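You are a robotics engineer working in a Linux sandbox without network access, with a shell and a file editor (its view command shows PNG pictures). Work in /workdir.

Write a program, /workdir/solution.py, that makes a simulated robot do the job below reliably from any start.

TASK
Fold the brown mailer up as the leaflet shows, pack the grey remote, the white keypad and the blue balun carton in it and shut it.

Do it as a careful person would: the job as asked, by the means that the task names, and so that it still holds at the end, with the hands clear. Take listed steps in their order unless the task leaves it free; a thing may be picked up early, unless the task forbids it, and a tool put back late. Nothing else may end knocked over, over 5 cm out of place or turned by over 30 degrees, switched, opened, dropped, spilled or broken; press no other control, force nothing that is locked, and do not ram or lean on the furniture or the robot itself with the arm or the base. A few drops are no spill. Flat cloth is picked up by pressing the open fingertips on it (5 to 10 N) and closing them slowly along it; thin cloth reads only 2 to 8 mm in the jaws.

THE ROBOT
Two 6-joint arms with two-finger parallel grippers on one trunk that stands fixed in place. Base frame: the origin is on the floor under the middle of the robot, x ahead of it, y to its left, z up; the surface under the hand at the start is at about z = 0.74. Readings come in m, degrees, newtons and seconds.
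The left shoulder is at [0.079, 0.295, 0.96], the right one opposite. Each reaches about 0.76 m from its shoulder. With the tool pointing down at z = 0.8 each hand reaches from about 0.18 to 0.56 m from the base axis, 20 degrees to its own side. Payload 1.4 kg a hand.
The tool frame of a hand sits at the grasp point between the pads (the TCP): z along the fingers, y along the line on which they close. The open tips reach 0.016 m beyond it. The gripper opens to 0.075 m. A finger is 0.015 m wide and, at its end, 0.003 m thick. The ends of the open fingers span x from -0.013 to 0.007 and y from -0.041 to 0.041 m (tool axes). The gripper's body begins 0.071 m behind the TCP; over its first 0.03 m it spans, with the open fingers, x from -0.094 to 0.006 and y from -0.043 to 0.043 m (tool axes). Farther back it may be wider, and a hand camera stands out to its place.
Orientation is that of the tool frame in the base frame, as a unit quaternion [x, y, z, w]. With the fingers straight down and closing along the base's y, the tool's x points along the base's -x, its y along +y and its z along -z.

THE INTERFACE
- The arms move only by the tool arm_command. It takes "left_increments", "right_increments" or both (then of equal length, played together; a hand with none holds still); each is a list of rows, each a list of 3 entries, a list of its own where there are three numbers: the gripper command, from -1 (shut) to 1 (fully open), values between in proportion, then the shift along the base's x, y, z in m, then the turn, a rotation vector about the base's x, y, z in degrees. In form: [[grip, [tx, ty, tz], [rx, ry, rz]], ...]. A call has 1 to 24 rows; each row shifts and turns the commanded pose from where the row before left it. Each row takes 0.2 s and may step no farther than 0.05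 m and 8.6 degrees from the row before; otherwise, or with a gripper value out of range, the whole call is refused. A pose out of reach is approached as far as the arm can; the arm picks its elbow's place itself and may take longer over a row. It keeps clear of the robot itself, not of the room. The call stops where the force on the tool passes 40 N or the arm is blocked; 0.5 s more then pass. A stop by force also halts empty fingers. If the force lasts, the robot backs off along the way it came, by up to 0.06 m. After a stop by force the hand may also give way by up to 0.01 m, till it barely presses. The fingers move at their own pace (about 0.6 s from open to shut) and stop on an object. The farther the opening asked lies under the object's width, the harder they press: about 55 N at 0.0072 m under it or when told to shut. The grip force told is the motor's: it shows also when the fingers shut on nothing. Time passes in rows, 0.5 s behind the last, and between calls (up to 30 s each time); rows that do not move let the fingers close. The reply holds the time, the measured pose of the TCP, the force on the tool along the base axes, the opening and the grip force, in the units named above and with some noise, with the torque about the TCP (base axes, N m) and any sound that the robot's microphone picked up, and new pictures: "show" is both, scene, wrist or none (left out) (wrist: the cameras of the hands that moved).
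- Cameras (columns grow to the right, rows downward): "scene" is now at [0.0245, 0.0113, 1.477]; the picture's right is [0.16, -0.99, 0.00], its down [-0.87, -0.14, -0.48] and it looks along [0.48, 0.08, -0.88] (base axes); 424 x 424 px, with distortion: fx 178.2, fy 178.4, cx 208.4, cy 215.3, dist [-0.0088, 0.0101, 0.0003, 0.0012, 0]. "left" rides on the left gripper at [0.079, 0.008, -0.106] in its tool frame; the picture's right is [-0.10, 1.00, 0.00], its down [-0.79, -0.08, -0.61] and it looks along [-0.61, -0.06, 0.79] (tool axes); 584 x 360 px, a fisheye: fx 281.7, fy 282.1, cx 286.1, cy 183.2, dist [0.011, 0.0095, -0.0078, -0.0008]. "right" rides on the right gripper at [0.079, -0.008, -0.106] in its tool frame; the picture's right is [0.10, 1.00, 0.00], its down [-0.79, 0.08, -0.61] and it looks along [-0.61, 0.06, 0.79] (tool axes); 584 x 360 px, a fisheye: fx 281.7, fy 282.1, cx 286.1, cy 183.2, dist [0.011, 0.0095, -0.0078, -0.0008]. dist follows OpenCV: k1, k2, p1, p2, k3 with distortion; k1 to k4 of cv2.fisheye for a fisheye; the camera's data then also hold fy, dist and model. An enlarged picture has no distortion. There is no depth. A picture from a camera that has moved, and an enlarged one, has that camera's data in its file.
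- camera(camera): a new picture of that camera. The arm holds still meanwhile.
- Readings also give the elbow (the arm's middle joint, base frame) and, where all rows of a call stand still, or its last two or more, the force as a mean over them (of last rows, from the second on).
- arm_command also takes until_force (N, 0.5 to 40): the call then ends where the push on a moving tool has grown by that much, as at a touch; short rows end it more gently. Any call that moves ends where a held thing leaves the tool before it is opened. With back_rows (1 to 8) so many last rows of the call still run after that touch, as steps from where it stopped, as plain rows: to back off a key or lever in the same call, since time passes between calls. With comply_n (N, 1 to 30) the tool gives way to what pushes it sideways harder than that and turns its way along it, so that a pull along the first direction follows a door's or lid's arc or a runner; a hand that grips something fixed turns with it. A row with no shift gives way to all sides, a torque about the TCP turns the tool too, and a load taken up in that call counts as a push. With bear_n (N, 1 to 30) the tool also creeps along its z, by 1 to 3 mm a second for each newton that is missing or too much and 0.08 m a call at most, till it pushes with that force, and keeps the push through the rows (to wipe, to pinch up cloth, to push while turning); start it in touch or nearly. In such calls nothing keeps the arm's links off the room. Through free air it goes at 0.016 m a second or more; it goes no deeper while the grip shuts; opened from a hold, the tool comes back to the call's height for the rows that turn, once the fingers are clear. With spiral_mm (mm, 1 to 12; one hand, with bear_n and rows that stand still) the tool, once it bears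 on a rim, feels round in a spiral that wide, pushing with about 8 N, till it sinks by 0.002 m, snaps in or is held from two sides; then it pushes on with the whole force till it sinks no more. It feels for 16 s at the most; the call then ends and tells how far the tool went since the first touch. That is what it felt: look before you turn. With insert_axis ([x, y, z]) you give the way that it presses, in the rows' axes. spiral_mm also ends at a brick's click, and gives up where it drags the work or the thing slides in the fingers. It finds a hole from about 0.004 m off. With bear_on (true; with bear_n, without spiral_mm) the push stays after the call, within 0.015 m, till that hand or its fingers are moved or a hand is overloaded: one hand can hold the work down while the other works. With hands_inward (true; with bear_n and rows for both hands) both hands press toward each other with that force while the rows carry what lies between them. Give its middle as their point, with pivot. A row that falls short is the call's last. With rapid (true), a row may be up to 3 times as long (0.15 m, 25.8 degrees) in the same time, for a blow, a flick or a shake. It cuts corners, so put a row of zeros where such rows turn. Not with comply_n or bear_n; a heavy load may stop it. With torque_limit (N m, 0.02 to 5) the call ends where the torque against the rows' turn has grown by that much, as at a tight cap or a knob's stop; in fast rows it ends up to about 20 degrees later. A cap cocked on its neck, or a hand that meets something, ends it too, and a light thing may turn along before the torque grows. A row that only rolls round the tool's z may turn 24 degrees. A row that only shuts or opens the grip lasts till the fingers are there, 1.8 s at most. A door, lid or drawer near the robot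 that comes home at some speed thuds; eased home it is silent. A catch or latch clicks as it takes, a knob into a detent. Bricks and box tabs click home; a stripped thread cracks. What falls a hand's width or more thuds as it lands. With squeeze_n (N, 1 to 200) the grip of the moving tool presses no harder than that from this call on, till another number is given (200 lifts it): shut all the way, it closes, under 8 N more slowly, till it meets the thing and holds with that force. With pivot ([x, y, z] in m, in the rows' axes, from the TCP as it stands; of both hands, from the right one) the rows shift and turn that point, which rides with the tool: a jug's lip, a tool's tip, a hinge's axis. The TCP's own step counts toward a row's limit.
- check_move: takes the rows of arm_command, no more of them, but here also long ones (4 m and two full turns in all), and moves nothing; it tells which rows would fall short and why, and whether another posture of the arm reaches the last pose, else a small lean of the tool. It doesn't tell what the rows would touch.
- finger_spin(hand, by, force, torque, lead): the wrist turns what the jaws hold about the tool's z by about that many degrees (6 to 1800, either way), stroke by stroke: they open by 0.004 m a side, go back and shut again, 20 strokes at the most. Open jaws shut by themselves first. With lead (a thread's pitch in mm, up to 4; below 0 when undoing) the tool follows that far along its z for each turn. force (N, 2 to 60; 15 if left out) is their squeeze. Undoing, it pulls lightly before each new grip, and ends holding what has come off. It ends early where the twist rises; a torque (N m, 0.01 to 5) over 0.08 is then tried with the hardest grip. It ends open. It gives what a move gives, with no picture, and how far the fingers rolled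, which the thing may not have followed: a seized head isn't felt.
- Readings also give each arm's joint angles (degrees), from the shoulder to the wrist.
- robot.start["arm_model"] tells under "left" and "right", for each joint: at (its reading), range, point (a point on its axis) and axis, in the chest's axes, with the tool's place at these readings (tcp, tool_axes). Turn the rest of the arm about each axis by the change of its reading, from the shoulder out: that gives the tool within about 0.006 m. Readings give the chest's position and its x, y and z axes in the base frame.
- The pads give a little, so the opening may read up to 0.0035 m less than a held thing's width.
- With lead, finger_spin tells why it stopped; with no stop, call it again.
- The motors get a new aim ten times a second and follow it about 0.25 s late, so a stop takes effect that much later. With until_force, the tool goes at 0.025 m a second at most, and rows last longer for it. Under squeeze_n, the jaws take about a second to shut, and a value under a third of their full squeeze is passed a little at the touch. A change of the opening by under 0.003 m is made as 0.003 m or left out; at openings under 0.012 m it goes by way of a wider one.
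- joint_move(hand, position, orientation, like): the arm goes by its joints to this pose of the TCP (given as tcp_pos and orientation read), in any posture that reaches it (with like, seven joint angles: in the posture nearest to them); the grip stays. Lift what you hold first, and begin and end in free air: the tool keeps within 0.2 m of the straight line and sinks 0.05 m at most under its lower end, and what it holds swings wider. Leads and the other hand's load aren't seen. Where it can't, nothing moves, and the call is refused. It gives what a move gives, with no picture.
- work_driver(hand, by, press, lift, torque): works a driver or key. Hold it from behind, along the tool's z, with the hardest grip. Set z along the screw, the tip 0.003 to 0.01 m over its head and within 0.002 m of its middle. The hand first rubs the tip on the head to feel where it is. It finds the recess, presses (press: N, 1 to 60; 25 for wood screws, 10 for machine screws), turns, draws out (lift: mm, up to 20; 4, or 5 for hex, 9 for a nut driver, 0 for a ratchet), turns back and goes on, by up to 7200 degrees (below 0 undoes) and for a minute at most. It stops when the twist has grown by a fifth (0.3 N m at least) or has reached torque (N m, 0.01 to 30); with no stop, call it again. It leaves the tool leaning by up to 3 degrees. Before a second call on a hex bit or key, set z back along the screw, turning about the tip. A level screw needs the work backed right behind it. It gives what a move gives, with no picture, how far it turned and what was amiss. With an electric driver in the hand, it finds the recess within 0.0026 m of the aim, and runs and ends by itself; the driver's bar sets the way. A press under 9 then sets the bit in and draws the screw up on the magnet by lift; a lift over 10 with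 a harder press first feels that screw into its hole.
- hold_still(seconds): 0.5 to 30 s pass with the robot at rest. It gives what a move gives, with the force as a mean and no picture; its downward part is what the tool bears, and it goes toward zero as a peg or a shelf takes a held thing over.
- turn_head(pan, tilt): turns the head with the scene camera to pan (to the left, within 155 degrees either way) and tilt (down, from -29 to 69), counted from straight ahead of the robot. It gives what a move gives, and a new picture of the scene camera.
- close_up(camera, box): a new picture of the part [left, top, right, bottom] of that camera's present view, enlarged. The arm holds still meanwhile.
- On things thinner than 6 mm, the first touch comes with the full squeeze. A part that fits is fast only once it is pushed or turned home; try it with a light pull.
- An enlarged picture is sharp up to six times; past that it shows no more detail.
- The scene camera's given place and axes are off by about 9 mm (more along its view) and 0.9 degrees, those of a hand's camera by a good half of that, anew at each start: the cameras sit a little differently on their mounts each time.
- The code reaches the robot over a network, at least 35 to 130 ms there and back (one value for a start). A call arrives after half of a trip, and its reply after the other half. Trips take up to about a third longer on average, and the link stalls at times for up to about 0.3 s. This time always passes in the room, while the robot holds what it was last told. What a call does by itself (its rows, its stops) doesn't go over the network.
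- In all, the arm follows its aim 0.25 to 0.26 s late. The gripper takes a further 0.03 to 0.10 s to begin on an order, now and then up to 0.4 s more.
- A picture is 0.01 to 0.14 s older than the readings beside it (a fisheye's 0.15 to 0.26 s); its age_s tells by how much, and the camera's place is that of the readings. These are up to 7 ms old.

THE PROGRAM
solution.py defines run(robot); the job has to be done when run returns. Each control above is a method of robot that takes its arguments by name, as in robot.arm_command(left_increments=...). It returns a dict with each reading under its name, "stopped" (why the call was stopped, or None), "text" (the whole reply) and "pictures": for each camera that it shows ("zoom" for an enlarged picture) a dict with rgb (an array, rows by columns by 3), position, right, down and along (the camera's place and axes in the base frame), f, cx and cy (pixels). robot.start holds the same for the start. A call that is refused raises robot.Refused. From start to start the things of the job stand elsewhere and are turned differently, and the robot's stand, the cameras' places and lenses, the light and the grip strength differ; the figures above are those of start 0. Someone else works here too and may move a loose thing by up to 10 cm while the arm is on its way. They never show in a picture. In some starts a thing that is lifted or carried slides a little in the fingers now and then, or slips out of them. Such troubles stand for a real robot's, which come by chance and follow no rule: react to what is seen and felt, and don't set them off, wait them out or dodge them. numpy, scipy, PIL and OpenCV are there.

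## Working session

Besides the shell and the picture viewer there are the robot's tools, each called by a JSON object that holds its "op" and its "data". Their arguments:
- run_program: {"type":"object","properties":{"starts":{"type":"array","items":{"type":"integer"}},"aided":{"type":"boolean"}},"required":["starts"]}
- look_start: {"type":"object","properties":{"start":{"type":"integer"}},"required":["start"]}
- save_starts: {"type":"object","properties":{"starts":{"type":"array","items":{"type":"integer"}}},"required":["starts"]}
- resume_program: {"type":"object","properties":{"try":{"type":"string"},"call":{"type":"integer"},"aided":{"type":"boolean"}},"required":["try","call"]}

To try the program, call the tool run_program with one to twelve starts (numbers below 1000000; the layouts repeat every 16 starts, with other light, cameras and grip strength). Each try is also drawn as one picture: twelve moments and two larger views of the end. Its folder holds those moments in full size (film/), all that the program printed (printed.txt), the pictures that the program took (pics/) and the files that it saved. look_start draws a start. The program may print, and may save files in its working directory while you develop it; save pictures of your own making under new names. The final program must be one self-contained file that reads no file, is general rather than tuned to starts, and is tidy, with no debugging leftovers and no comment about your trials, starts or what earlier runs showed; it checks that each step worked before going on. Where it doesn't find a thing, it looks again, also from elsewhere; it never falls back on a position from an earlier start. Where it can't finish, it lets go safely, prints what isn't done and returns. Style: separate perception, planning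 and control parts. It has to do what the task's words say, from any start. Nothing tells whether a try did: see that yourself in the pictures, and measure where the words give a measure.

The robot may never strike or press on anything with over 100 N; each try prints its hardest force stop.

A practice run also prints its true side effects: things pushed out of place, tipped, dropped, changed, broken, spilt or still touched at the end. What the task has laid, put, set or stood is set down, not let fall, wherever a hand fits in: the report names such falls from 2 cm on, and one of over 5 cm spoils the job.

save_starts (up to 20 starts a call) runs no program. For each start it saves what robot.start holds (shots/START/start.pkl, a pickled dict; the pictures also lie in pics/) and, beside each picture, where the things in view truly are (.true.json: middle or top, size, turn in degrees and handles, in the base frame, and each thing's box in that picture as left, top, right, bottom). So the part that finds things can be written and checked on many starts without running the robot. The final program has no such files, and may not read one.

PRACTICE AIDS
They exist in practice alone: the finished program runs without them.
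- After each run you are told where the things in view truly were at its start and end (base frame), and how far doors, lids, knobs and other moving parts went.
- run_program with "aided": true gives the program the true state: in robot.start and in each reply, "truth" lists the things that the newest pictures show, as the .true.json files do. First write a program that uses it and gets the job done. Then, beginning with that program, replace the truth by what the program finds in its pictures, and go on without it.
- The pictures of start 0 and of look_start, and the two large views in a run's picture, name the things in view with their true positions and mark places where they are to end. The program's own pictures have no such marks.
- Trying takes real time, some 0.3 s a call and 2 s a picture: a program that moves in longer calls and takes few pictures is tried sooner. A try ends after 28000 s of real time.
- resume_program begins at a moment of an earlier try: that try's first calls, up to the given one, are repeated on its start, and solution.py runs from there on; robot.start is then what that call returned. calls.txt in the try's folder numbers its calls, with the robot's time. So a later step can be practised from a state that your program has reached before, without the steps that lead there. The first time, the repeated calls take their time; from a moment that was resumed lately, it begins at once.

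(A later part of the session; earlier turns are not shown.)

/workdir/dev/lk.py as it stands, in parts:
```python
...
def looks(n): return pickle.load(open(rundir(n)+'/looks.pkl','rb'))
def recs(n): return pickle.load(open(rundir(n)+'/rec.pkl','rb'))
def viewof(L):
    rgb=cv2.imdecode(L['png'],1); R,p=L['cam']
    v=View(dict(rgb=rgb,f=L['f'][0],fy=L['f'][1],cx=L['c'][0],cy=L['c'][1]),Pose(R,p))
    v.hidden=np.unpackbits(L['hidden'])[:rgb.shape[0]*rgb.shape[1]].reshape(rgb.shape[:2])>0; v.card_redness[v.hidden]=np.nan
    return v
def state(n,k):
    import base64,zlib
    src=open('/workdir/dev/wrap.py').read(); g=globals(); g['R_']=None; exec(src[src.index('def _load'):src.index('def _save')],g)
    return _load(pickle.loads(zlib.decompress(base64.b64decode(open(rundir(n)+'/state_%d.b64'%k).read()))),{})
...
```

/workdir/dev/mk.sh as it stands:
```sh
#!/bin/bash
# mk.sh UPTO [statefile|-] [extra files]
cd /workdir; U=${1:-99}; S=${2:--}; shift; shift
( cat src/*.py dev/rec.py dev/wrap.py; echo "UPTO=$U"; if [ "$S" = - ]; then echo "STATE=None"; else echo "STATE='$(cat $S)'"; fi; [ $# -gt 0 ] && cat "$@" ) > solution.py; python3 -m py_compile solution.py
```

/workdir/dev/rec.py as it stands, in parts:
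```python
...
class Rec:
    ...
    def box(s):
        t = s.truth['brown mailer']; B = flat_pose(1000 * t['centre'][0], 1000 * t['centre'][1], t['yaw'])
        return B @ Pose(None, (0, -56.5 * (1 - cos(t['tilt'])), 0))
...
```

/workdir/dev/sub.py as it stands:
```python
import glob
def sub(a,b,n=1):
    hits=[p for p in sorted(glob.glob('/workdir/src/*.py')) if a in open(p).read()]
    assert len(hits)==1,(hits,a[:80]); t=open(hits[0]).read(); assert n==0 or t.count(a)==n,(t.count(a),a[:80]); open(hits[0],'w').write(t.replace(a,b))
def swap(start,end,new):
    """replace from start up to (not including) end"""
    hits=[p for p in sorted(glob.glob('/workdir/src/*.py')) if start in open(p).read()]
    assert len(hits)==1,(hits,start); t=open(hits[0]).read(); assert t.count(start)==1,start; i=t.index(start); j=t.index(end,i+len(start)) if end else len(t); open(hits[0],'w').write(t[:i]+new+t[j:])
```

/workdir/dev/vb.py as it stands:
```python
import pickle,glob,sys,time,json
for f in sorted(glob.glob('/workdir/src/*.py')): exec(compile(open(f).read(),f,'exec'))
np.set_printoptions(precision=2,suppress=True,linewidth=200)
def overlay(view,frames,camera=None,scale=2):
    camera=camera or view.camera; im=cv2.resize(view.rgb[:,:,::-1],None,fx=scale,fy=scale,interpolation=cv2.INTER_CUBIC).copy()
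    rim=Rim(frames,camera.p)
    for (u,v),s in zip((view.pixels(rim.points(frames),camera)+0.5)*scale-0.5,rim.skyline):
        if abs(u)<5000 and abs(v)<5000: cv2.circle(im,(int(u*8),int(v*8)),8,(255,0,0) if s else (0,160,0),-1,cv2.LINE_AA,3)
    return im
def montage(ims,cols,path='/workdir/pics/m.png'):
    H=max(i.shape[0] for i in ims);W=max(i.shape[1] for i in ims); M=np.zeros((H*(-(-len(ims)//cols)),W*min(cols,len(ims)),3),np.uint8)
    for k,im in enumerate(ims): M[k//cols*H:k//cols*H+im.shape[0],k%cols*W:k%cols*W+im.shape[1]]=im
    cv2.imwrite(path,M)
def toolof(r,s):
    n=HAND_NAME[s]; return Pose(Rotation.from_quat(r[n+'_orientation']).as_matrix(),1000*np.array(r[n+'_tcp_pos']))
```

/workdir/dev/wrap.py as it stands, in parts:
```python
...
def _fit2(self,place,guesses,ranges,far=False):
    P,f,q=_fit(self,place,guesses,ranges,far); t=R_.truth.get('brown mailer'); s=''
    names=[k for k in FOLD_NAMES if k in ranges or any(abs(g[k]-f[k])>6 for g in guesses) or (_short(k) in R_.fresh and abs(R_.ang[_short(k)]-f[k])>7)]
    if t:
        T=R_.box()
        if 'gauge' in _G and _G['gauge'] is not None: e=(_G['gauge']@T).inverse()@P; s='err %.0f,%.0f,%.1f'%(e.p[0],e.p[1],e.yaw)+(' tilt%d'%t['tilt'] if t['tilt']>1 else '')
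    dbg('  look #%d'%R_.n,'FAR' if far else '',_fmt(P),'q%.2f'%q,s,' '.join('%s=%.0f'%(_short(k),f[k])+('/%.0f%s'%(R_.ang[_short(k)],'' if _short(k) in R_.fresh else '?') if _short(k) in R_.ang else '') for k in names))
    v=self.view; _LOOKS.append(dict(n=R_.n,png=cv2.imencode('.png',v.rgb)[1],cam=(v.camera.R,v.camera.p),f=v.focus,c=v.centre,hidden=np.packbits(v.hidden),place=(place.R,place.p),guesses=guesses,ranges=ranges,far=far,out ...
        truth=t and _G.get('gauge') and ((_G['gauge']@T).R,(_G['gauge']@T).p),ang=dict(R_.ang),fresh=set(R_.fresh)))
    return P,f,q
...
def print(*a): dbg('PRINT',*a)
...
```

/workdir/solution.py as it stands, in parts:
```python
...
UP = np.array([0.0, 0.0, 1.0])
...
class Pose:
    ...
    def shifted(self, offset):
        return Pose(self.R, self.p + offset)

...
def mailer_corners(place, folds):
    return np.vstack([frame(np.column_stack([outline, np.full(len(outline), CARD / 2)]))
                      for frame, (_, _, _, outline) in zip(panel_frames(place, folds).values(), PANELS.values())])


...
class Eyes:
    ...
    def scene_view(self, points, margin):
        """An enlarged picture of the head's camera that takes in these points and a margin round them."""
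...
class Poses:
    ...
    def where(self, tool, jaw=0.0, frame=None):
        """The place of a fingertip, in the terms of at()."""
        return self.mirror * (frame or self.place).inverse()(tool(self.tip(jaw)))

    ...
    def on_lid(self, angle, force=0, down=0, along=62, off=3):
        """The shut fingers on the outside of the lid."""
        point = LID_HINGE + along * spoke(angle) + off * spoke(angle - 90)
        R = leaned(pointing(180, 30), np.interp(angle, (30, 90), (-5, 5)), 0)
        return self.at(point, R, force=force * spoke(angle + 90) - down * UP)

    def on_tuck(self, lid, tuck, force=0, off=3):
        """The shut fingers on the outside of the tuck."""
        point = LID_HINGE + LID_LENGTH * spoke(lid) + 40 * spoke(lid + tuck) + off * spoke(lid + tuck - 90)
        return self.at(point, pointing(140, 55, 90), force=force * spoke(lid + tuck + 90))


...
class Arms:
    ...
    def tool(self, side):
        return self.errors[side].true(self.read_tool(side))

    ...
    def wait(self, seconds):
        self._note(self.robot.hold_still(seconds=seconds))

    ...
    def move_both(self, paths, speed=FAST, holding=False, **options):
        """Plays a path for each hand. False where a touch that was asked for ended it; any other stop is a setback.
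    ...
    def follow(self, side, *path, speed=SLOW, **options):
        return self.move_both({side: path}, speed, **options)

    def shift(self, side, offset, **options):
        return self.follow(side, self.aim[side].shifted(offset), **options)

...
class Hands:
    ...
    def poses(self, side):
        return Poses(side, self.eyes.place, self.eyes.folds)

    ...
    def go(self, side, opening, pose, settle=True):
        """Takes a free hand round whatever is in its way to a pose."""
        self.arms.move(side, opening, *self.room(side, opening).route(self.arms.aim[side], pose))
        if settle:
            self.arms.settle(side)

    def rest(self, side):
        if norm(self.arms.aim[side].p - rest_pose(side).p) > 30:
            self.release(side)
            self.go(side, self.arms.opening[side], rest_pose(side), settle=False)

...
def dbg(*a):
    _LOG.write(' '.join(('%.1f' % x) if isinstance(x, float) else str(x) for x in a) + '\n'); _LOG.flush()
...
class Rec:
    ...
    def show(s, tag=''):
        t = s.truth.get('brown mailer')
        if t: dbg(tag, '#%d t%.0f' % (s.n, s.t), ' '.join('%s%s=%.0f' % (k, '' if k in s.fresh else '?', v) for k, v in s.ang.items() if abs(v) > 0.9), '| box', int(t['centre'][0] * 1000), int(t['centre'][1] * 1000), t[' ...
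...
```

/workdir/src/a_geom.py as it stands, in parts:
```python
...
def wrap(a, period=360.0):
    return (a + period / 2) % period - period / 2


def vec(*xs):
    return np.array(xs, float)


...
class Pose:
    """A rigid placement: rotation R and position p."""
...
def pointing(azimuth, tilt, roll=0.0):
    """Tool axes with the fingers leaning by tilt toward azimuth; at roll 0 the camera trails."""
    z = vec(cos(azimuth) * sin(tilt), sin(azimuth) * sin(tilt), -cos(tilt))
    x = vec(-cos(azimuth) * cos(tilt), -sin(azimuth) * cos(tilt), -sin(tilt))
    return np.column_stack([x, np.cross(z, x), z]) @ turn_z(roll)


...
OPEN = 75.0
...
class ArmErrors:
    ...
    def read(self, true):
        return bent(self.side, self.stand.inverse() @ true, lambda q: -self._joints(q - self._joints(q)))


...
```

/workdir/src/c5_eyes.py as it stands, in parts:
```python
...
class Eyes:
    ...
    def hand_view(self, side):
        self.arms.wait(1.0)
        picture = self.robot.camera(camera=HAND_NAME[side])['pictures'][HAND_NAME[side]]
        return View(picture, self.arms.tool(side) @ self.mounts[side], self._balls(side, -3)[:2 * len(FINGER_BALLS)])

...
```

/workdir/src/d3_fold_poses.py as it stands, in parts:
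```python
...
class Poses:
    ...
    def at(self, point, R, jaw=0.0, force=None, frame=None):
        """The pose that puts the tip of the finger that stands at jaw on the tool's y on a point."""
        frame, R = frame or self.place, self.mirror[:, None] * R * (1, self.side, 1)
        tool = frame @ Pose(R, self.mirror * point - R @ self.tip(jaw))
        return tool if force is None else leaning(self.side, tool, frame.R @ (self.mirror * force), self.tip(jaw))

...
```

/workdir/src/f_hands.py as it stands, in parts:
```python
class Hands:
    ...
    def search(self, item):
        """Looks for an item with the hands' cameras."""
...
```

View /workdir/pics/m.png

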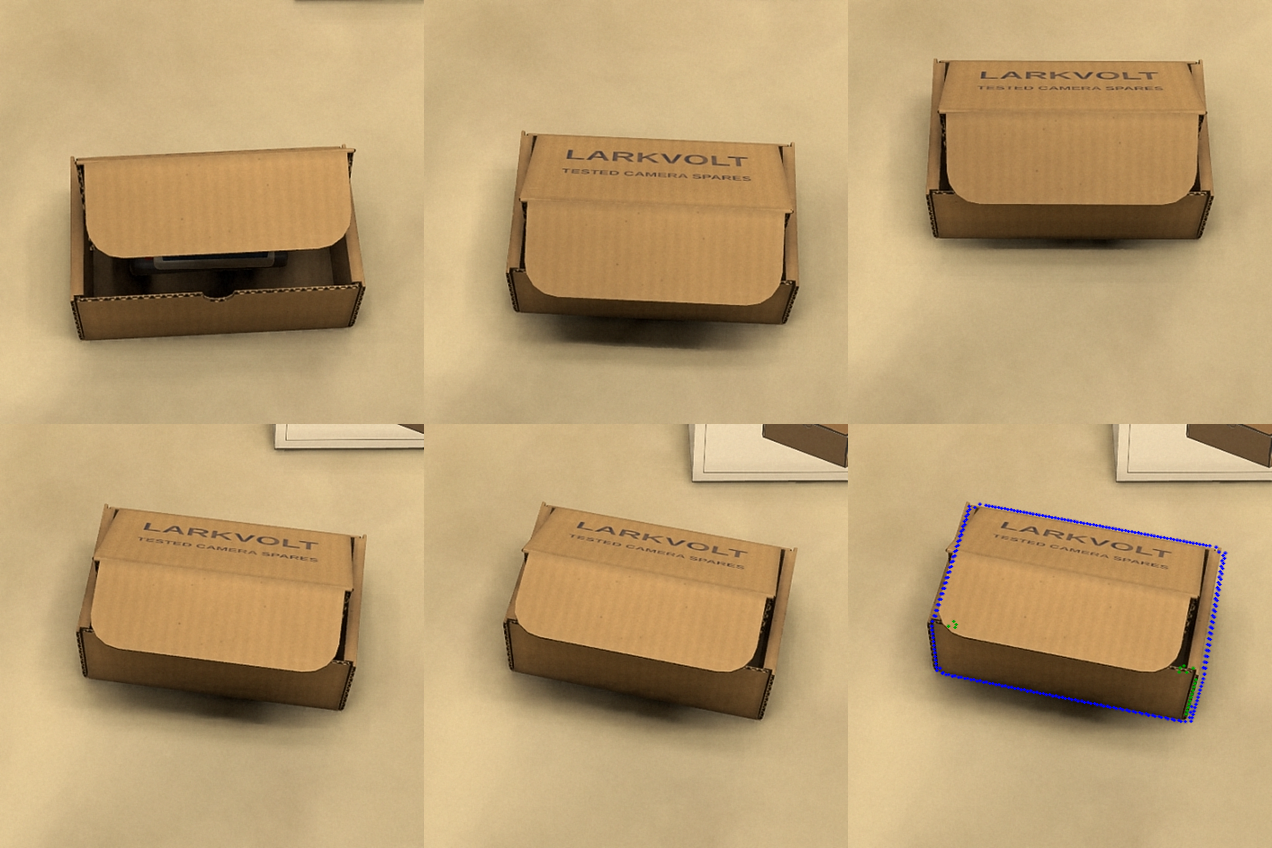

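```bash
cd /workdir; python3 dev/tr.py 109_start93 1 587 607 floor 0 lid tuck wingL wingR | cut -c1-170; python3 dev/tr.py 109_start93 -1 590 603 floor 0 | cut -c1-100
```

```text
588 arm_ [ -0.   9. 190.] gap0 F [ 2. -5. -1.] lid=34 tuck=77 wingL=95 wingR=97 box 406 -9 -87  
589 hold [ -1.   8. 190.] gap0 F [ 1. -1.  1.] lid=34 tuck=77 wingL=95 wingR=97 box 406 -9 -87  
590 arm_ [  0.  33. 126.] gap0 F [ 1. -3.  2.] lid=34 tuck=77 wingL=95 wingR=97 box 406 -9 -87  
591 arm_ [  1.  12. 107.] gap0 F [-3.  8.  2.] lid=51 tuck=77 wingL=95 wingR=97 box 406 -9 -87  
592 arm_ [  1.  12. 107.] gap0 F [-2.  6.  1.] lid=51 tuck=77 wingL=95 wingR=97 box 406 -9 -87  
593 hold [  1.  12. 107.] gap0 F [-2.  7.  1.] lid=51 tuck=77 wingL=95 wingR=97 box 406 -9 -87  
594 arm_ [  1.  12. 107.] gap0 F [-1.  6.  1.] lid=51 tuck=77 wingL=95 wingR=97 box 406 -9 -87  
595 hold [  1.  12. 108.] gap0 F [-1.  5.  0.] lid=51 tuck=77 wingL=95 wingR=97 box 406 -9 -87  
596 arm_ [  1.   4. 108.] gap0 F [ 0.  1. -1.] lid=51 tuck=77 wingL=95 wingR=97 box 400 -9 -88  
597 arm_ [  1.   3. 108.] gap0 F [ 1.  1. -1.] lid=55 tuck=98 wingL=95 wingR=97 box 405 -10 -88  
598 arm_ [ -0.   9. 109.] gap0 F [-2.  2. -0.] lid=57 tuck=105 wingL=95 wingR=96 box 418 -8 -94  
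599 arm_ [ -1.   9. 107.] gap0 F [-1.  7.  7.] lid=57 tuck=106 wingL=95 wingR=96 box 418 -8 -94  
600 arm_ [ -1.   8. 107.] gap0 F [ 3.  5. 12.] lid=57 tuck=106 wingL=95 wingR=96 box 418 -8 -94  
601 arm_ [ -1.  10. 105.] gap0 F [ 5.  3. 18.] lid=60 tuck=104 wingL=95 wingR=96 box 418 -8 -94  
602 arm_ [ -1.  10. 105.] gap0 F [ 4.  1. 17.] lid=60 tuck=101 wingL=95 wingR=96 box 418 -8 -94  
603 arm_ [ 3. -2. 69.] gap0 F [ 2. -1. 24.] lid=86 tuck=51 wingL=95 wingR=96 box 409 -12 -93  
604 hold [ 3. -2. 69.] gap0 F [ 2. -1. 22.] lid=87 tuck=44 wingL=95 wingR=96 box 409 -12 -93  
605 arm_ [ 18. -17. 123.] gap0 F [-0.  0. -2.] lid=54 tuck=62 wingL=95 wingR=96 box 397 -23 -93  
606 arm_ [ 19. -18. 123.] gap0 F [ 0.  1. -3.] lid=54 tuck=62 wingL=95 wingR=96 box 397 -23 -93  
607 arm_ [ 310. -128.  175.] gap0 F [1. 4. 1.] lid?54 tuck=62 wingL=95 wingR=96 box 397 -23 -93  
590 arm_ [ 350. -104.  176.] gap36 F [ 1. -1.  0.]  box 406 -9 -87  
591 arm_ [ 350. -104.  176.] gap36 F [ 0. -1.  1.]  box 406 -9 -87  
592 arm_ [  3. -80. 158.] gap0 F [ 2. -2.  1.]  box 406 -9 -87  
593 hold [  2. -77. 160.] gap0 F [ 2. -2.  1.]  box 406 -9 -87  
594 arm_ [  0. -76. 160.] gap0 F [ 3. -4.  1.]  box 406 -9 -87  
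595 hold [ -0. -76. 161.] gap0 F [ 3. -3.  1.]  box 406 -9 -87  
596 arm_ [  2. -58. 125.] gap0 F [ 2. -3.  2.]  box 400 -9 -88  
597 arm_ [  2. -48. 112.] gap0 F [ 2. -7.  5.]  box 405 -10 -88  
598 arm_ [  4. -34. 105.] gap0 F [ 3. -8.  4.]  box 418 -8 -94  
599 arm_ [  4. -37.  96.] gap0 F [ 1. -2.  4.]  box 418 -8 -94  
600 arm_ [  4. -39.  84.] gap0 F [ 1. -4.  5.]  box 418 -8 -94  
601 arm_ [  1. -40.  78.] gap0 F [ 0. -4.  7.]  box 418 -8 -94  
602 arm_ [ -1. -94. 116.] gap0 F [-1.  2. -3.]  box 418 -8 -94  
603 arm_ [ -0. -95. 114.] gap0 F [-2.  4. -3.]  box 409 -12 -93  
```

```bash
cd /workdir; cat > dev/sh.py <<'E'
exec(open('/workdir/dev/lk.py').read().split("if __name__")[0])
import re
for d in sorted(glob.glob('/workdir/runs/*')):
    nm=d.split('/')[-1]
    if not (int(nm[:3])>=int(sys.argv[1])): continue
    try: t=open(d+'/log.txt').read()
    except OSError: continue
    m=re.search(r'> shut 1 #(\d+)-(\d+)',t)
    if not m: continue
    a,b=map(int,m.groups()); R=[c for c in recs(nm) if a<c['n']<=b and c['box']]
    both=[c for c in R if 'left_increments' in c['kw'] and 'right_increments' in c['kw']]
    if not both: continue
    b0=R[0]['box']
    print(nm,'L%.0f T%.0f |'%(R[0]['ang']['lid'],R[0]['ang']['tuck']),' '.join('%.0f/%.0f/%+.0f'%(c['ang']['lid'],c['ang']['tuck'],1000*(c['box']['centre'][0]-b0['centre'][0])) for c in both),'| yaw%+d'%(both[-1]['box']['yaw']-b0['yaw']),'Fz%.0f'%both[-1]['r']['right_ft_force'][2])
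E
python3 dev/sh.py 80
```

```text
093_start8 L31 T75 | 41/97/-17 46/113/-9 49/126/+4 55/123/+7 61/120/+9 67/116/+11 | yaw-14 Fz2
094_start65 L30 T75 | 44/95/-18 49/111/-10 52/115/+8 58/115/+9 64/115/+10 70/113/+11 | yaw-14 Fz3
094_start66 L30 T73 | 41/98/-18 46/112/-10 51/115/+8 58/115/+9 63/115/+10 68/114/+11 | yaw-13 Fz2
094_start68 L31 T75 | 44/93/-17 50/105/-6 51/125/+4 58/121/+7 65/117/+9 70/114/+11 | yaw-14 Fz2
094_start70 L28 T76 | 42/104/-23 44/115/-18 50/115/+3 57/115/+4 64/115/+4 69/114/+6 | yaw-14 Fz3
102_start85 L27 T75 | 42/102/-18 44/120/-15 45/133/-3 52/130/+0 59/126/+2 66/122/+4 | yaw-18 Fz3
102_start91 L30 T80 | 50/84/-5 51/110/-4 52/115/+10 59/115/+13 65/114/+15 70/111/+16 | yaw-11 Fz2
102_start94 L32 T77 | 50/77/-6 51/104/-5 52/120/+4 58/116/+6 64/112/+8 70/109/+11 | yaw-9 Fz1
109_start106 L32 T72 | 43/93/-19 48/108/-10 50/126/+1 55/122/+3 62/119/+6 67/117/+8 | yaw-15 Fz1
109_start108 L30 T77 | 49/77/-5 50/103/-5 51/121/+4 55/118/+5 61/115/+7 68/111/+10 | yaw-9 Fz1
109_start88 L32 T75 | 48/80/-7 52/103/-2 55/115/+13 61/112/+14 67/111/+16 72/107/+18 | yaw-9 Fz2
109_start89 L30 T76 | 41/104/-22 44/118/-14 47/131/-2 54/128/+1 60/125/+4 67/122/+6 | yaw-17 Fz2
109_start93 L34 T77 | 51/77/-6 55/98/-1 57/105/+12 57/106/+12 57/106/+12 60/104/+12 | yaw-7 Fz18
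109_start95 L30 T75 | 42/101/-20 44/118/-15 46/131/-4 54/128/+0 59/125/+3 66/121/+6 | yaw-18 Fz4
```

```bash
cd /workdir; cat > dev/x_shut.py <<'E'
def body(job):
    self=job.hands; side=1; eyes=job.eyes
    arms, lid, tuck = self.arms, self.poses(side), self.poses(-side)
    def pic(tag):
        v=eyes.scene_view(mailer_corners(eyes.place,eyes.folds),40); r.show(tag)
        _LOOKS.append(dict(n=R_.n,png=cv2.imencode('.png',v.rgb)[1],cam=(v.camera.R,v.camera.p),f=v.focus,c=v.centre,hidden=np.packbits(v.hidden),out=(eyes.place.R,eyes.place.p,eyes.folds,0)))
        dbg('   ',lid.where(arms.tool(1)),tuck.where(arms.tool(-1)))
    start, bent_to = self.eyes.folds['lid'], self.eyes.folds['tuck']
    self.go(side, 0, lid.on_lid(start, along=130, off=25))
    arms.follow(side, lid.on_lid(start, off=12))
    arms.follow(side, lid.on_lid(start + 2, 2, 3), lid.on_lid(38, 5, 4), speed=40); pic('a')
    self.go(-side, 0, tuck.on_tuck(40, bent_to, off=40))
    for a, b, force in ((40, bent_to, 2), (40, bent_to / 2 + 59, 4), (40, 122, 7), (47, 122, 7), (55, 122, 7), (64, 120, 7)):
        arms.move_both({side: [lid.on_lid(a, 8, 2)], -side: [tuck.on_tuck(a, b, force)]}, 40)
        if b>100 and a!=47: pic('b')
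    arms.follow(-side, tuck.on_tuck(64, 95), tuck.on_tuck(64, 95, off=40).shifted(20 * UP)); self.rest(-1); pic('c')
    arms.follow(side, *(lid.on_lid(*step) for step in ((72, 11), (80, 12), (86, 13), (90, 15), (90, 24))), speed=30)
    arms.wait(10)
    arms.shift(side, 70 * UP); self.rest(1); pic('d')
E
dev/mk.sh 99 runs/109_start93/state_587.b64 dev/x_shut.py; cp solution.py /tmp/s.py; echo ok
```

```text
ok
```

{"op": "resume_program", "data": {"try": "109_start93", "call": 587, "aided": true}}

```text
start 93: the program ran to its end; ended at 1123 s after 27 calls; force stops 0; side effects: none; picture: runs/110_start93/film.png
truly, at the start (base frame, m): brown mailer middle [0.365, 0.071, 0.741], turned -107.0 degrees; grey remote middle [0.529, 0.445, 0.748], turned 85.0 degrees; brown mailer inside top [0.369, 0.069, 0.743], turned -107.0 degrees; white keypad middle [0.533, -0.254, 0.748], turned -65.0 degrees; blue balun carton middle [0.399, -0.394, 0.748], turned 171.0 degrees; brown mailer left outer wall middle [0.404, 0.197, 0.741], turned to -0.0 degrees (shut 90.0, open 0.0); brown mailer right inner wall middle [0.303, -0.125, 0.741], turned to 0.0 degrees (shut 90.0, open 0.0); brown mailer right wall top middle [0.314, -0.09, 0.741], turned to 0.0 degrees (shut 90.0, open 0.0); brown mailer left wall top middle [0.415, 0.232, 0.741], turned to 0.0 degrees (shut 90.0, open 0.0); brown mailer right outer wall middle [0.325, -0.055, 0.741], turned to -0.0 degrees (shut 90.0, open 0.0); brown mailer left front ear middle [0.316, 0.212, 0.741], turned to -0.0 degrees (shut 90.0, open 0.0); brown mailer left inner wall middle [0.426, 0.266, 0.741], turned to 0.0 degrees (shut 90.0, open 0.0); brown mailer right back ear middle [0.413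, -0.071, 0.741], turned to 0.0 degrees (shut 90.0, open 0.0); brown mailer left back ear middle [0.485, 0.159, 0.741], turned to 0.0 degrees (shut 90.0, open 0.0); brown mailer right front ear middle [0.244, -0.017, 0.741], turned to -0.0 degrees (shut 90.0, open 0.0); brown mailer front wall middle [0.279, 0.098, 0.741], turned to 0.0 degrees (shut 90.0, open 0.0)
truly, at the end (base frame, m): brown mailer middle [0.42, -0.02, 0.741], turned -94.0 degrees; grey remote middle [0.433, -0.019, 0.751], turned -3.0 degrees; brown mailer inside top [0.424, -0.021, 0.743], turned -94.0 degrees; white keypad middle [0.428, -0.021, 0.767], turned 175.0 degrees; blue balun carton middle [0.432, -0.021, 0.783], turned 176.0 degrees; brown mailer right wall top middle [0.414, -0.115, 0.809], turned to 89.5 degrees (shut 90.0, open 0.0); brown mailer right lid wing middle [0.411, -0.104, 0.819], turned to 96.5 degrees (shut 90.0, open 0.0); brown mailer right front ear middle [0.383, -0.113, 0.773], turned to 89.5 degrees (shut 90.0, open 0.0); brown mailer right outer wall middle [0.414, -0.119, 0.775], turned to 89.6 degrees (shut 90.0, open 0.0); brown mailer right inner wall middle [0.414, -0.111, 0.776], turned to 89.9 degrees (shut 90.0, open 0.0); brown mailer right back ear middle [0.445, -0.117, 0.773], turned to 89.5 degrees (shut 90.0, open 0.0); brown mailer left wall top middle [0.427, 0.075, 0.809], turned to 88.8 degrees (shut 90.0, open 0.0); brown mailer left front ear middle [0.396, 0.077, 0.773], turned to 89.5 degrees (shut 90.0, open 0.0); brown mailer left lid wing middle [0.422, 0.065, 0.819], turned to 94.9 degrees (shut 90.0, open 0.0); brown mailer tuck flap middle [0.357, -0.016, 0.861], turned to 53.0 degrees (shut 90.0, open 0.0); brown mailer left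 outer wall middle [0.427, 0.078, 0.775], turned to 89.6 degrees (shut 90.0, open 0.0)
truly, parts that move: brown mailer left outer wall turns from 90 (shut) to 0 (open) degrees: -0 at the start, -0 to 90.4 on the way, 89.6 at the end; brown mailer right inner wall turns from 90 (shut) to 0 (open) degrees: 0 at the start, 0 to 107.4 on the way, 89.9 at the end; brown mailer right wall top turns from 90 (shut) to 0 (open) degrees: 0 at the start, -0.9 to 99.6 on the way, 89.5 at the end; brown mailer left wall top turns from 90 (shut) to 0 (open) degrees: 0 at the start, -0.8 to 93.4 on the way, 88.8 at the end; brown mailer right outer wall turns from 90 (shut) to 0 (open) degrees: -0 at the start, -0 to 90.4 on the way, 89.6 at the end; brown mailer left front ear turns from 90 (shut) to 0 (open) degrees: -0 at the start, -0.8 to 153.9 on the way, 89.5 at the end; brown mailer left inner wall turns from 90 (shut) to 0 (open) degrees: 0 at the start, 0 to 108.1 on the way, 90.6 at the end; brown mailer right back ear turns from 90 (shut) to 0 (open) degrees: 0 at the start, -15 to 145.2 on the way, 89.5 at the end
```

```bash
cd /workdir; cut -c1-200 runs/110_start93/log.txt | sed -E 's/(front|back|[fb]ear[RL]|outer[RL]|top[RL]|inner[RL]|\?[a-zA-Z]+)\??=[0-9]+ //g'; python3 - <<'E'
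import sys
exec(open('/workdir/dev/lk.py').read().split("if __name__")[0])
montage([viewof(L).rgb[:,:,::-1].copy() for L in looks('110_start93')],3)
E
```

```text
a #592 t1083 lid=45 wingR=97 tuck=77 wingL=95 | box 406 -9 -87.0 
    [  1.   16.3 111.7] [ 349.7 -104.2  176.3]
b #601 t1095 lid=57 wingR=97 tuck=100 wingL=95 | box 427 -10 -94.0 
    [ -1.4  15.2 111.4] [  5.8 -23.4 112.2]
b #604 t1097 lid=66 wingR=96 tuck=95 wingL=95 | box 428 -10 -95.0 
    [ -1.3   6.5 101.1] [  3.1 -32.2  90.8]
b #606 t1098 lid=74 wingR=96 tuck=89 wingL=95 | box 430 -11 -95.0 
    [-0.3  1.5 92.5] [  3.3 -34.7  76. ]
c #609 t1104 lid=75 wingR=96 tuck=77 wingL=95 | box 431 -11 -95.0 
    [ 0.3  0.7 92. ] [349.2 -95.7 176. ]
d #614 t1123 lid?=58 wingR=96 tuck=53 wingL=95 | box 420 -20 -94.0 
    [ 313.6 -124.8  176.1] [ 351.3 -100.2  176.6]
```

View /workdir/pics/m.png

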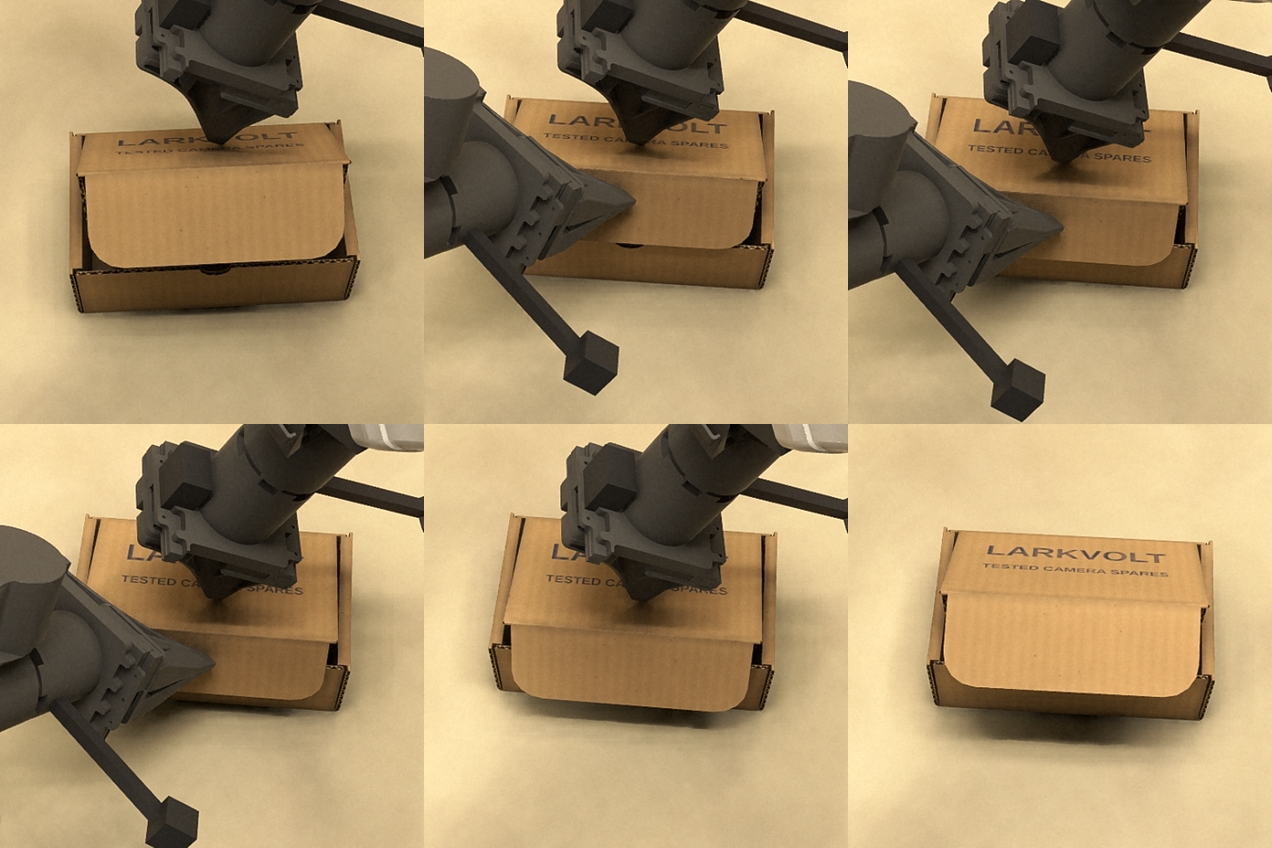

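```bash
cd /workdir; cat src/d1_routes.py; grep -n "def leaning" -A14 src/a_geom.py; grep -n "def pointing" -A10 src/a_geom.py
```

```text
# ---------------------------------------------------------------------------
# Planning: ways through free air
# ---------------------------------------------------------------------------

DOWN = pointing(0, 0)
SAFE = 25.0


def rest_pose(side):
    return Pose(DOWN, (300, -330 * side, 930))


def aside_pose(side):
    return Pose(DOWN, (240, -480 * side, 960))


def lookouts(side):
    """Poses from which a hand's camera sees its half of the table, and round the mailer."""
    return [rest_pose(side), Pose(pointing(30 * side, 10), (440, -320 * side, 930))]


def mailer_points(place, folds):
    """Points all over the mailer."""
    points = []
    for frame, bounds, (_, _, _, outline) in zip(panel_frames(place, folds).values(), PANEL_BOUNDS, PANELS.values()):
        grid = np.stack(np.meshgrid(*(np.linspace(a, b, 2 + int((b - a) / 12)) for a, b in zip(outline.min(0), outline.max(0)))), -1).reshape(-1, 2)
        grid = np.vstack([grid[(grid @ bounds[:, :2].T + bounds[:, 2]).max(1) < 0.1], outline])
        points.append(frame(np.column_stack([grid, np.full(len(grid), CARD / 2)])))
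    return np.vstack(points)


def fence_points(plan, free):
    """Whatever stands behind the free part of the table, or beside its ends, may be tall: points of fences along there."""
    columns = [j for j in range(free.shape[1]) if free[:, j].sum() * plan.cell > 200]
    feet = [plan.xy[np.flatnonzero(free[:, j])[-1], j] for j in columns]
    behind = [(max(x, 620), y, TABLE_Z + z) for x, y in feet[::4] for z in range(0, 300, 20)]
    ends = (feet[0][1] - 160, feet[-1][1] + 160)
    return np.array(behind + [(x, y, TABLE_Z + z) for y in ends for x in range(440, 700, 20) for z in range(0, 180, 20)])


class Room:
    """What one arm has to keep clear of: the table, points of things on it, the other arm and the robot itself."""

    def __init__(self, side, gap, points, other_arm):
        self.side, self.gap, self.things, self.other_arm = side, gap, cKDTree(points), other_arm

    def clearance(self, tool):
        balls = arm_balls(self.side, tool, self.gap)
        middles, radii = balls[:, :3], balls[:, 3]
        nearest = np.minimum(self.things.query(middles)[0], middles[:, 2] - TABLE_Z)
        apart = ball_gaps(balls, self.other_arm).min() - 10
        return min((nearest - radii).min(), apart, body_clearance(balls), 6 * joint_margin(self.side, tool))

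    def route(self, start, goal):
        """Poses that lead from start to goal by the shortest way that is about as clear as its ends allow."""
        rest, outward = rest_pose(self.side), vec(-0.4, -self.side, 0.3)
        stops = [start, goal, rest]
        for end in (start, goal):
            stops += [end.shifted(70 * UP), end.shifted(-70 * end.R[:, 2]), end.shifted(90 * outward),
                      Pose(end.R, rest.p), Pose(end.R, vec(340, end.p[1], 900))]
        room = [min(SAFE, self.clearance(pose)) for pose in stops]
        ends = {0: room[0], 1: room[1]}

        def cost(i, j):
            a, b = stops[i], stops[j]
            length = norm(b.p - a.p) + 2 * norm(turn_vector(b.R @ a.R.T)) + 40
            if checked.get((i, j)) is None:
                return length
            return length + checked[i, j]

        def crowding(i, j):
            poses = between(self.side, stops[i], stops[j], 20, 10)
            total = 0.0
            for pose in poses:
                allowed = min([SAFE] + [c + 0.2 * norm(pose.p - stops[k].p) for k, c in ends.items()])
                total += 5 * max(0.0, allowed - self.clearance(pose)) ** 2
            return total

        checked = {}
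        while True:
            costs = np.array([[cost(i, j) if i != j else 0 for j in range(len(stops))] for i in range(len(stops))])
            came_from, way = dijkstra(costs, indices=0, return_predecessors=True)[1], [1]
            while way[0] != 0:
                way.insert(0, came_from[way[0]])
            fresh = [leg for leg in zip(way, way[1:]) if leg not in checked]
            if not fresh:
                return [stops[i] for i in way[1:]]
            checked.update({leg: crowding(*leg) for leg in fresh})


def viewpoints(room, mount, target, count):
    """Tool poses, as different in their joints as can be, from which a hand's camera looks at a target."""
    poses = []
    for azimuth in range(0, 360, 30):
        for tilt in (8, 22, 36, 50):
            for roll in range(0, 360, 30):
                R = pointing(azimuth, tilt, roll)
                sight = R @ mount.R[:, 2]
                tool = Pose(R, target - 330 * sight - R @ mount.p)
                if sight[2] < -0.7 and tool.p[2] > 830 and tool.p[0] < 520 and joint_margin(room.side, tool) > 12:
                    poses += [tool] if room.clearance(tool) > 35 else []
    joints = np.array([joints_for(room.side, pose) for pose in poses]) * (2, 2, 2, 1.5, 1.5, 1)
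    chosen = [np.linalg.norm(joints - joints.mean(0), axis=1).argmin()]
    while len(chosen) < count:
        chosen.append(np.linalg.norm(joints[:, None] - joints[chosen], axis=2).min(1).argmax())
    return [poses[i] for i in sorted(chosen, key=lambda i: joints[i, 5])]
176:def leaning(side, tool, force, point=(0, 0, TIP)):
177-    """The pose to command so that a point of the tool, blocked where it is, presses with this force (N)."""
178-    return bent(side, tool, lambda q: JOINT_GIVE * joint_torques(side, q, point, force))
179-
180-
181-class ArmErrors:
182-    """How an arm differs from its readings: offsets of its joints, sag of its wrist and the set of its shoulder."""
183-
184-    def __init__(self, side, offsets=np.zeros(6), stand=Pose()):
185-        self.side, self.offsets, self.stand = side, offsets, stand
186-
187-    def _joints(self, q):
188-        return self.offsets + HAND_SAG * joint_torques(self.side, q, HAND_MIDDLE, 9.81 * UP)
189-
190-    def true(self, read):
94:def pointing(azimuth, tilt, roll=0.0):
95-    """Tool axes with the fingers leaning by tilt toward azimuth; at roll 0 the camera trails."""
96-    z = vec(cos(azimuth) * sin(tilt), sin(azimuth) * sin(tilt), -cos(tilt))
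97-    x = vec(-cos(azimuth) * cos(tilt), -sin(azimuth) * cos(tilt), -sin(tilt))
98-    return np.column_stack([x, np.cross(z, x), z]) @ turn_z(roll)
99-
100-
101-# ---------------------------------------------------------------------------
102-# The arms
103-# ---------------------------------------------------------------------------
104-
```

```bash
cd /workdir; sed -n 1,135p src/c1_vision.py; cat dev/vb.py | head -30
```

```text
# ---------------------------------------------------------------------------
# Perception: pictures and edges
# ---------------------------------------------------------------------------

class Setback(Exception):
    """A step did not go as planned."""


def rows_unit(v):
    return v / (np.linalg.norm(v, axis=-1, keepdims=True) + 1e-9)


def rows_dot(a, b):
    return (a * b).sum(-1)


def sample(image, pixels):
    """Values of an image at any array of pixel positions; NaN outside it."""
    flat = np.asarray(pixels, np.float32).reshape(-1, 2)
    block = np.zeros((-(-len(flat) // 1024) * 1024 or 1024, 2), np.float32)
    block[:len(flat)] = flat
    values = cv2.remap(image, block.reshape(-1, 1024, 2), None, cv2.INTER_LINEAR, borderValue=np.nan)
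    return values.reshape(-1)[:len(flat)].reshape(np.shape(pixels)[:-1])


def given_camera(picture):
    axes = np.column_stack([picture[k] for k in ('right', 'down', 'along')]).astype(float)
    return Pose(Rotation.from_matrix(axes).as_matrix(), 1000 * np.array(picture['position']))


class View:
    """A picture with its lens and the camera's place (axes: right, down, along). Balls mark what the arms hide."""

    def __init__(self, picture, camera=None, balls=()):
        self.rgb = np.asarray(picture['rgb'])
        self.camera = camera or given_camera(picture)
        self.focus = vec(picture['f'], picture.get('fy', picture['f']))
        self.centre = vec(picture['cx'], picture['cy'])
        self.fisheye = picture.get('model') == 'fisheye'
        self.distortion = np.array(picture.get('dist', np.zeros(5)), float)
        smooth = np.log(cv2.GaussianBlur(self.rgb.astype(np.float32), (0, 0), 0.7) + 8)
        self.redness = smooth[..., 0] - smooth[..., 1]
        self.yellowness = smooth[..., 1] - smooth[..., 2]
        self.light = smooth.mean(-1)
        self.grey = cv2.GaussianBlur(self.rgb.astype(np.float32).mean(-1), (0, 0), 0.7)
        self.hidden = self._behind(balls)
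        dark = self.light < np.percentile(self.light, 80) - 1.15
        self.card_redness = np.where(dark | self.hidden, np.float32(np.nan), self.redness)

    def _behind(self, balls):
        mask, angles = np.zeros(self.light.shape, np.uint8), np.arange(0, 360, 20)
        for *middle, radius in balls:
            sight = vec(*middle) - self.camera.p
            if sight @ self.camera.R[:, 2] > radius + 10:
                across = unit(np.cross(sight, self.camera.R[:, 1]))
                ring = middle + radius * (np.outer(cos(angles), across) + np.outer(sin(angles), np.cross(unit(sight), across)))
                cv2.fillConvexPoly(mask, np.clip(self.pixels(ring), -9999, 9999).astype(np.int32), 1)
        return mask > 0

    def pixels(self, points, camera=None):
        x, y, z = np.moveaxis((camera or self.camera).inverse()(points), -1, 0)
        k = self.distortion
        if self.fisheye:
            r = np.hypot(x, y) + 1e-9
            t = np.arctan2(r, z)
            scale = np.minimum(t, 1.6) * (1 + np.polyval([k[3], k[2], k[1], k[0], 0], np.minimum(t, 1.3) ** 2)) / r
            a, b = x * scale, y * scale
        else:
            a, b = x / np.maximum(z, 1), y / np.maximum(z, 1)
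            r2 = a * a + b * b
            scale = 1 + r2 * (k[0] + r2 * (k[1] + r2 * k[4]))
            a, b = (a * scale + 2 * k[2] * a * b + k[3] * (r2 + 2 * a * a),
                    b * scale + 2 * k[3] * a * b + k[2] * (r2 + 2 * b * b))
        return np.stack([a, b], -1) * self.focus + self.centre

    def normals(self, points, directions, camera=None):
        """Pixels of edge points and the unit directions in the picture across those edges."""
        pixels = self.pixels(points, camera)
        return pixels, rows_unit(self.pixels(points + directions, camera) - pixels)


def find_edges(image, pixels, normals, reach, least, signed=True):
    """Looks along each normal for the steepest drop. Gives its offset in pixels and its steepness (0: none)."""
    steps = np.arange(-reach - 1.5, reach + 1.6, 0.5)
    profile = sample(image, pixels[:, None] + steps[:, None] * normals[:, None])
    drop = (profile[:, :-4] - profile[:, 4:]) / 2
    drop, steps = np.nan_to_num(drop if signed else np.abs(drop)), steps[2:-2]
    best = 1 + (drop * (1 - 0.4 * (steps / reach) ** 2))[:, 1:-1].argmax(1)
    before, peak, after = (drop[np.arange(len(best)), best + k] for k in (-1, 0, 1))
    shift = 0.25 * (before - after) / np.minimum(before - 2 * peak + after, -1e-6)
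    return steps[best] + np.clip(shift, -0.5, 0.5), np.where((peak > least) & (before > 0) & (after > 0), peak, 0.0)


def solve(residuals, guess, spread, rounds=3, soft=1.0, start=None):
    """Robust least squares for parameters expected within spread of a guess. Gives them and their uncertainty."""
    guess, spread = np.asarray(guess, float), np.asarray(spread, float)
    x = guess.copy() if start is None else np.array(start, float)
    now = residuals(x)
    slopes = np.column_stack([(residuals(x + 0.02 * step) - now) / 0.02 for step in np.eye(len(x))])
    for _ in range(rounds):
        weights = 1 / (1 + (now / soft) ** 2)
        curvature = slopes.T @ (weights[:, None] * slopes) + np.diag(spread ** -2.0)
        x = x - np.linalg.solve(curvature, slopes.T @ (weights * now) + (x - guess) / spread ** 2)
        now = residuals(x)
    return x, np.sqrt(np.diag(np.linalg.inv(curvature)))


# ---------------------------------------------------------------------------
# Perception: the mailer's edges as a camera sees them
# ---------------------------------------------------------------------------

PANEL_NAMES = list(PANELS)


def make_rim(spacing=5.0):
    """Points along every panel's outline: panel number, place and direction of the outline."""
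    rim = []
    for number, (_, _, _, outline) in enumerate(PANELS.values()):
        for a, b in zip(outline, np.roll(outline, -1, 0)):
            count = max(1, round(norm(b - a) / spacing))
            rim += [(number, *(a + (b - a) * (k + 0.5) / count), CARD / 2, *unit(b - a), 0) for k in range(count)]
    rim = np.array(rim)
    return rim[:, 0].astype(int), rim[:, 1:4], rim[:, 4:7]


RIM_PANEL, RIM_POINT, RIM_TANGENT = make_rim()
PANEL_BOUNDS = [ConvexHull(outline).equations for _, _, _, outline in PANELS.values()]


def panel_depths(frames, eye, points):
    """For each panel and each sight line through a point: how far behind the point it meets the panel, or NaN."""
    depths = []
    for frame, bounds in zip(frames.values(), PANEL_BOUNDS):
import pickle,glob,sys,time,json
for f in sorted(glob.glob('/workdir/src/*.py')): exec(compile(open(f).read(),f,'exec'))
np.set_printoptions(precision=2,suppress=True,linewidth=200)
def overlay(view,frames,camera=None,scale=2):
    camera=camera or view.camera; im=cv2.resize(view.rgb[:,:,::-1],None,fx=scale,fy=scale,interpolation=cv2.INTER_CUBIC).copy()
    rim=Rim(frames,camera.p)
    for (u,v),s in zip((view.pixels(rim.points(frames),camera)+0.5)*scale-0.5,rim.skyline):
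        if abs(u)<5000 and abs(v)<5000: cv2.circle(im,(int(u*8),int(v*8)),8,(255,0,0) if s else (0,160,0),-1,cv2.LINE_AA,3)
    return im
def montage(ims,cols,path='/workdir/pics/m.png'):
    H=max(i.shape[0] for i in ims);W=max(i.shape[1] for i in ims); M=np.zeros((H*(-(-len(ims)//cols)),W*min(cols,len(ims)),3),np.uint8)
    for k,im in enumerate(ims): M[k//cols*H:k//cols*H+im.shape[0],k%cols*W:k%cols*W+im.shape[1]]=im
    cv2.imwrite(path,M)
def toolof(r,s):
    n=HAND_NAME[s]; return Pose(Rotation.from_quat(r[n+'_orientation']).as_matrix(),1000*np.array(r[n+'_tcp_pos']))
```

```bash
cd /workdir; python3 - <<'E'
exec(open('/workdir/dev/sub.py').read())
import re
s=open('dev/lk.py').read()
s=s.replace("cx=L['c'][0],cy=L['c'][1]),Pose(R,p))","cx=L['c'][0],cy=L['c'][1],**L.get('lens',{})),Pose(R,p))"); open('dev/lk.py','w').write(s)
s=open('dev/wrap.py').read()
s=s.replace("hidden=np.packbits(v.hidden),place=","lens=dict(model='fisheye',dist=v.distortion) if v.fisheye else {},hidden=np.packbits(v.hidden),place="); open('dev/wrap.py','w').write(s)
E
cat > dev/x_shut.py <<'E'
def body(job):
    self=job.hands; side=1; eyes=job.eyes
    arms, lid, tuck = self.arms, self.poses(side), self.poses(-side)
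    def keep(v):
        _LOOKS.append(dict(n=R_.n,png=cv2.imencode('.png',v.rgb)[1],cam=(v.camera.R,v.camera.p),f=v.focus,c=v.centre,hidden=np.packbits(v.hidden),lens=dict(model='fisheye',dist=v.distortion) if v.fisheye else {},out=(eyes.place.R,eyes.place.p,eyes.folds,0),ang=dict(R_.ang),truth=((_G['gauge']@R_.box()).R,(_G['gauge']@R_.box()).p)))
    def pic(tag):
        self.go(-1,OPEN,tuck.at(vec(190,-15,115),pointing(180,12)),settle=False)
        keep(eyes.scene_view(mailer_corners(eyes.place,eyes.folds),40)); keep(eyes.hand_view(-1))
    start, bent_to = self.eyes.folds['lid'], self.eyes.folds['tuck']
    A_=36
    self.go(side, 0, lid.on_lid(start, along=130, off=25))
    arms.follow(side, lid.on_lid(start, along=A_, off=10))
    self.go(-side, 0, tuck.on_tuck(start, bent_to, off=30))
    for a, b, f, force in ((start + 2, bent_to, 1, 1), (39, 97, 4, 3.5), (45, 118, 9, 7), (52, 118, 12, 7), (58, 118, 13, 7), (64, 118, 14, 7)):
        arms.move_both({side: [lid.on_lid(a, f, 3, A_)], -side: [tuck.on_tuck(a, b, force)]}, 40)
    arms.follow(-side, tuck.on_tuck(64, 95), tuck.on_tuck(64, 95, off=40).shifted(20 * UP)); pic('c')
    arms.follow(side, *(lid.on_lid(*step,0,A_) for step in ((72, 17), (80, 19), (86, 21), (90, 23), (90, 28))), speed=30)
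    arms.wait(10)
    arms.shift(side, 70 * UP); self.rest(1); pic('d')
E
dev/mk.sh 99 runs/109_start93/state_587.b64 dev/x_shut.py; echo ok
```

```text
ok
```

{"op": "resume_program", "data": {"try": "109_start93", "call": 587, "aided": true}}

```text
start 93: the program ran to its end; ended at 1126 s after 27 calls; force stops 0; side effects: none; picture: runs/111_start93/film.png
truly, at the start (base frame, m): brown mailer middle [0.365, 0.071, 0.741], turned -107.0 degrees; grey remote middle [0.529, 0.445, 0.748], turned 85.0 degrees; brown mailer inside top [0.369, 0.069, 0.743], turned -107.0 degrees; white keypad middle [0.533, -0.254, 0.748], turned -65.0 degrees; blue balun carton middle [0.399, -0.394, 0.748], turned 171.0 degrees; brown mailer left outer wall middle [0.404, 0.197, 0.741], turned to -0.0 degrees (shut 90.0, open 0.0); brown mailer right inner wall middle [0.303, -0.125, 0.741], turned to 0.0 degrees (shut 90.0, open 0.0); brown mailer right wall top middle [0.314, -0.09, 0.741], turned to 0.0 degrees (shut 90.0, open 0.0); brown mailer left wall top middle [0.415, 0.232, 0.741], turned to 0.0 degrees (shut 90.0, open 0.0); brown mailer right outer wall middle [0.325, -0.055, 0.741], turned to -0.0 degrees (shut 90.0, open 0.0); brown mailer left front ear middle [0.316, 0.212, 0.741], turned to -0.0 degrees (shut 90.0, open 0.0); brown mailer left inner wall middle [0.426, 0.266, 0.741], turned to 0.0 degrees (shut 90.0, open 0.0); brown mailer right back ear middle [0.413, -0.071, 0.741], turned to 0.0 degrees (shut 90.0, open 0.0); brown mailer left back ear middle [0.485, 0.159, 0.741], turned to 0.0 degrees (shut 90.0, open 0.0); brown mailer right front ear middle [0.244, -0.017, 0.741], turned to -0.0 degrees (shut 90.0,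 open 0.0); brown mailer front wall middle [0.279, 0.098, 0.741], turned to 0.0 degrees (shut 90.0, open 0.0)
truly, at the end (base frame, m): brown mailer middle [0.401, -0.013, 0.741], turned -96.0 degrees; brown mailer left wall top middle [0.411, 0.081, 0.809], turned to 88.7 degrees (shut 90.0, open 0.0); brown mailer left front ear middle [0.38, 0.085, 0.774], turned to 89.5 degrees (shut 90.0, open 0.0); brown mailer left outer wall middle [0.412, 0.085, 0.775], turned to 89.6 degrees (shut 90.0, open 0.0); brown mailer left inner wall middle [0.411, 0.078, 0.776], turned to 90.7 degrees (shut 90.0, open 0.0); brown mailer left lid wing middle [0.411, 0.071, 0.782], turned to 94.9 degrees (shut 90.0, open 0.0); brown mailer lid middle [0.401, -0.013, 0.807], turned to 90.7 degrees (shut 90.0, open 0.0); brown mailer tuck flap middle [0.347, -0.007, 0.775], turned to 88.9 degrees (shut 90.0, open 0.0); brown mailer front wall middle [0.344, -0.007, 0.775], turned to 89.4 degrees (shut 90.0, open 0.0); brown mailer back wall middle [0.456, -0.019, 0.775], turned to 91.0 degrees (shut 90.0, open 0.0); brown mailer right wall top middle [0.39, -0.108, 0.809], turned to 89.5 degrees (shut 90.0, open 0.0); brown mailer right front ear middle [0.359, -0.104, 0.774], turned to 89.5 degrees (shut 90.0, open 0.0); brown mailer right outer wall middle [0.39, -0.111, 0.775], turned to 89.6 degrees (shut 90.0, open 0.0); brown mailer right inner wall middle [0.391, -0.104, 0.776], turned to 89.9 degrees (shut 90.0, open 0.0); brown mailer right lid wing middle [0.393, -0.097, 0.782], turned to 96.5 degrees (shut 90.0, open 0.0); emitter middle [0.438, -0.58, 0.763], turned -90.0 degrees
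truly, parts that move: brown mailer left outer wall turns from 90 (shut) to 0 (open) degrees: -0 at the start, -0 to 89.6 on the way, 89.6 at the end; brown mailer right inner wall turns from 90 (shut) to 0 (open) degrees: 0 at the start, 0 to 89.9 on the way, 89.9 at the end; brown mailer right wall top turns from 90 (shut) to 0 (open) degrees: 0 at the start, 0 to 89.5 on the way, 89.5 at the end; brown mailer left wall top turns from 90 (shut) to 0 (open) degrees: 0 at the start, 0 to 88.8 on the way, 88.7 at the end; brown mailer right outer wall turns from 90 (shut) to 0 (open) degrees: -0 at the start, -0 to 89.6 on the way, 89.6 at the end; brown mailer left front ear turns from 90 (shut) to 0 (open) degrees: -0 at the start, -0 to 89.5 on the way, 89.5 at the end; brown mailer left inner wall turns from 90 (shut) to 0 (open) degrees: 0 at the start, 0 to 90.7 on the way, 90.7 at the end; brown mailer right back ear turns from 90 (shut) to 0 (open) degrees: 0 at the start, 0 to 0 on the way, 0 at the end
```

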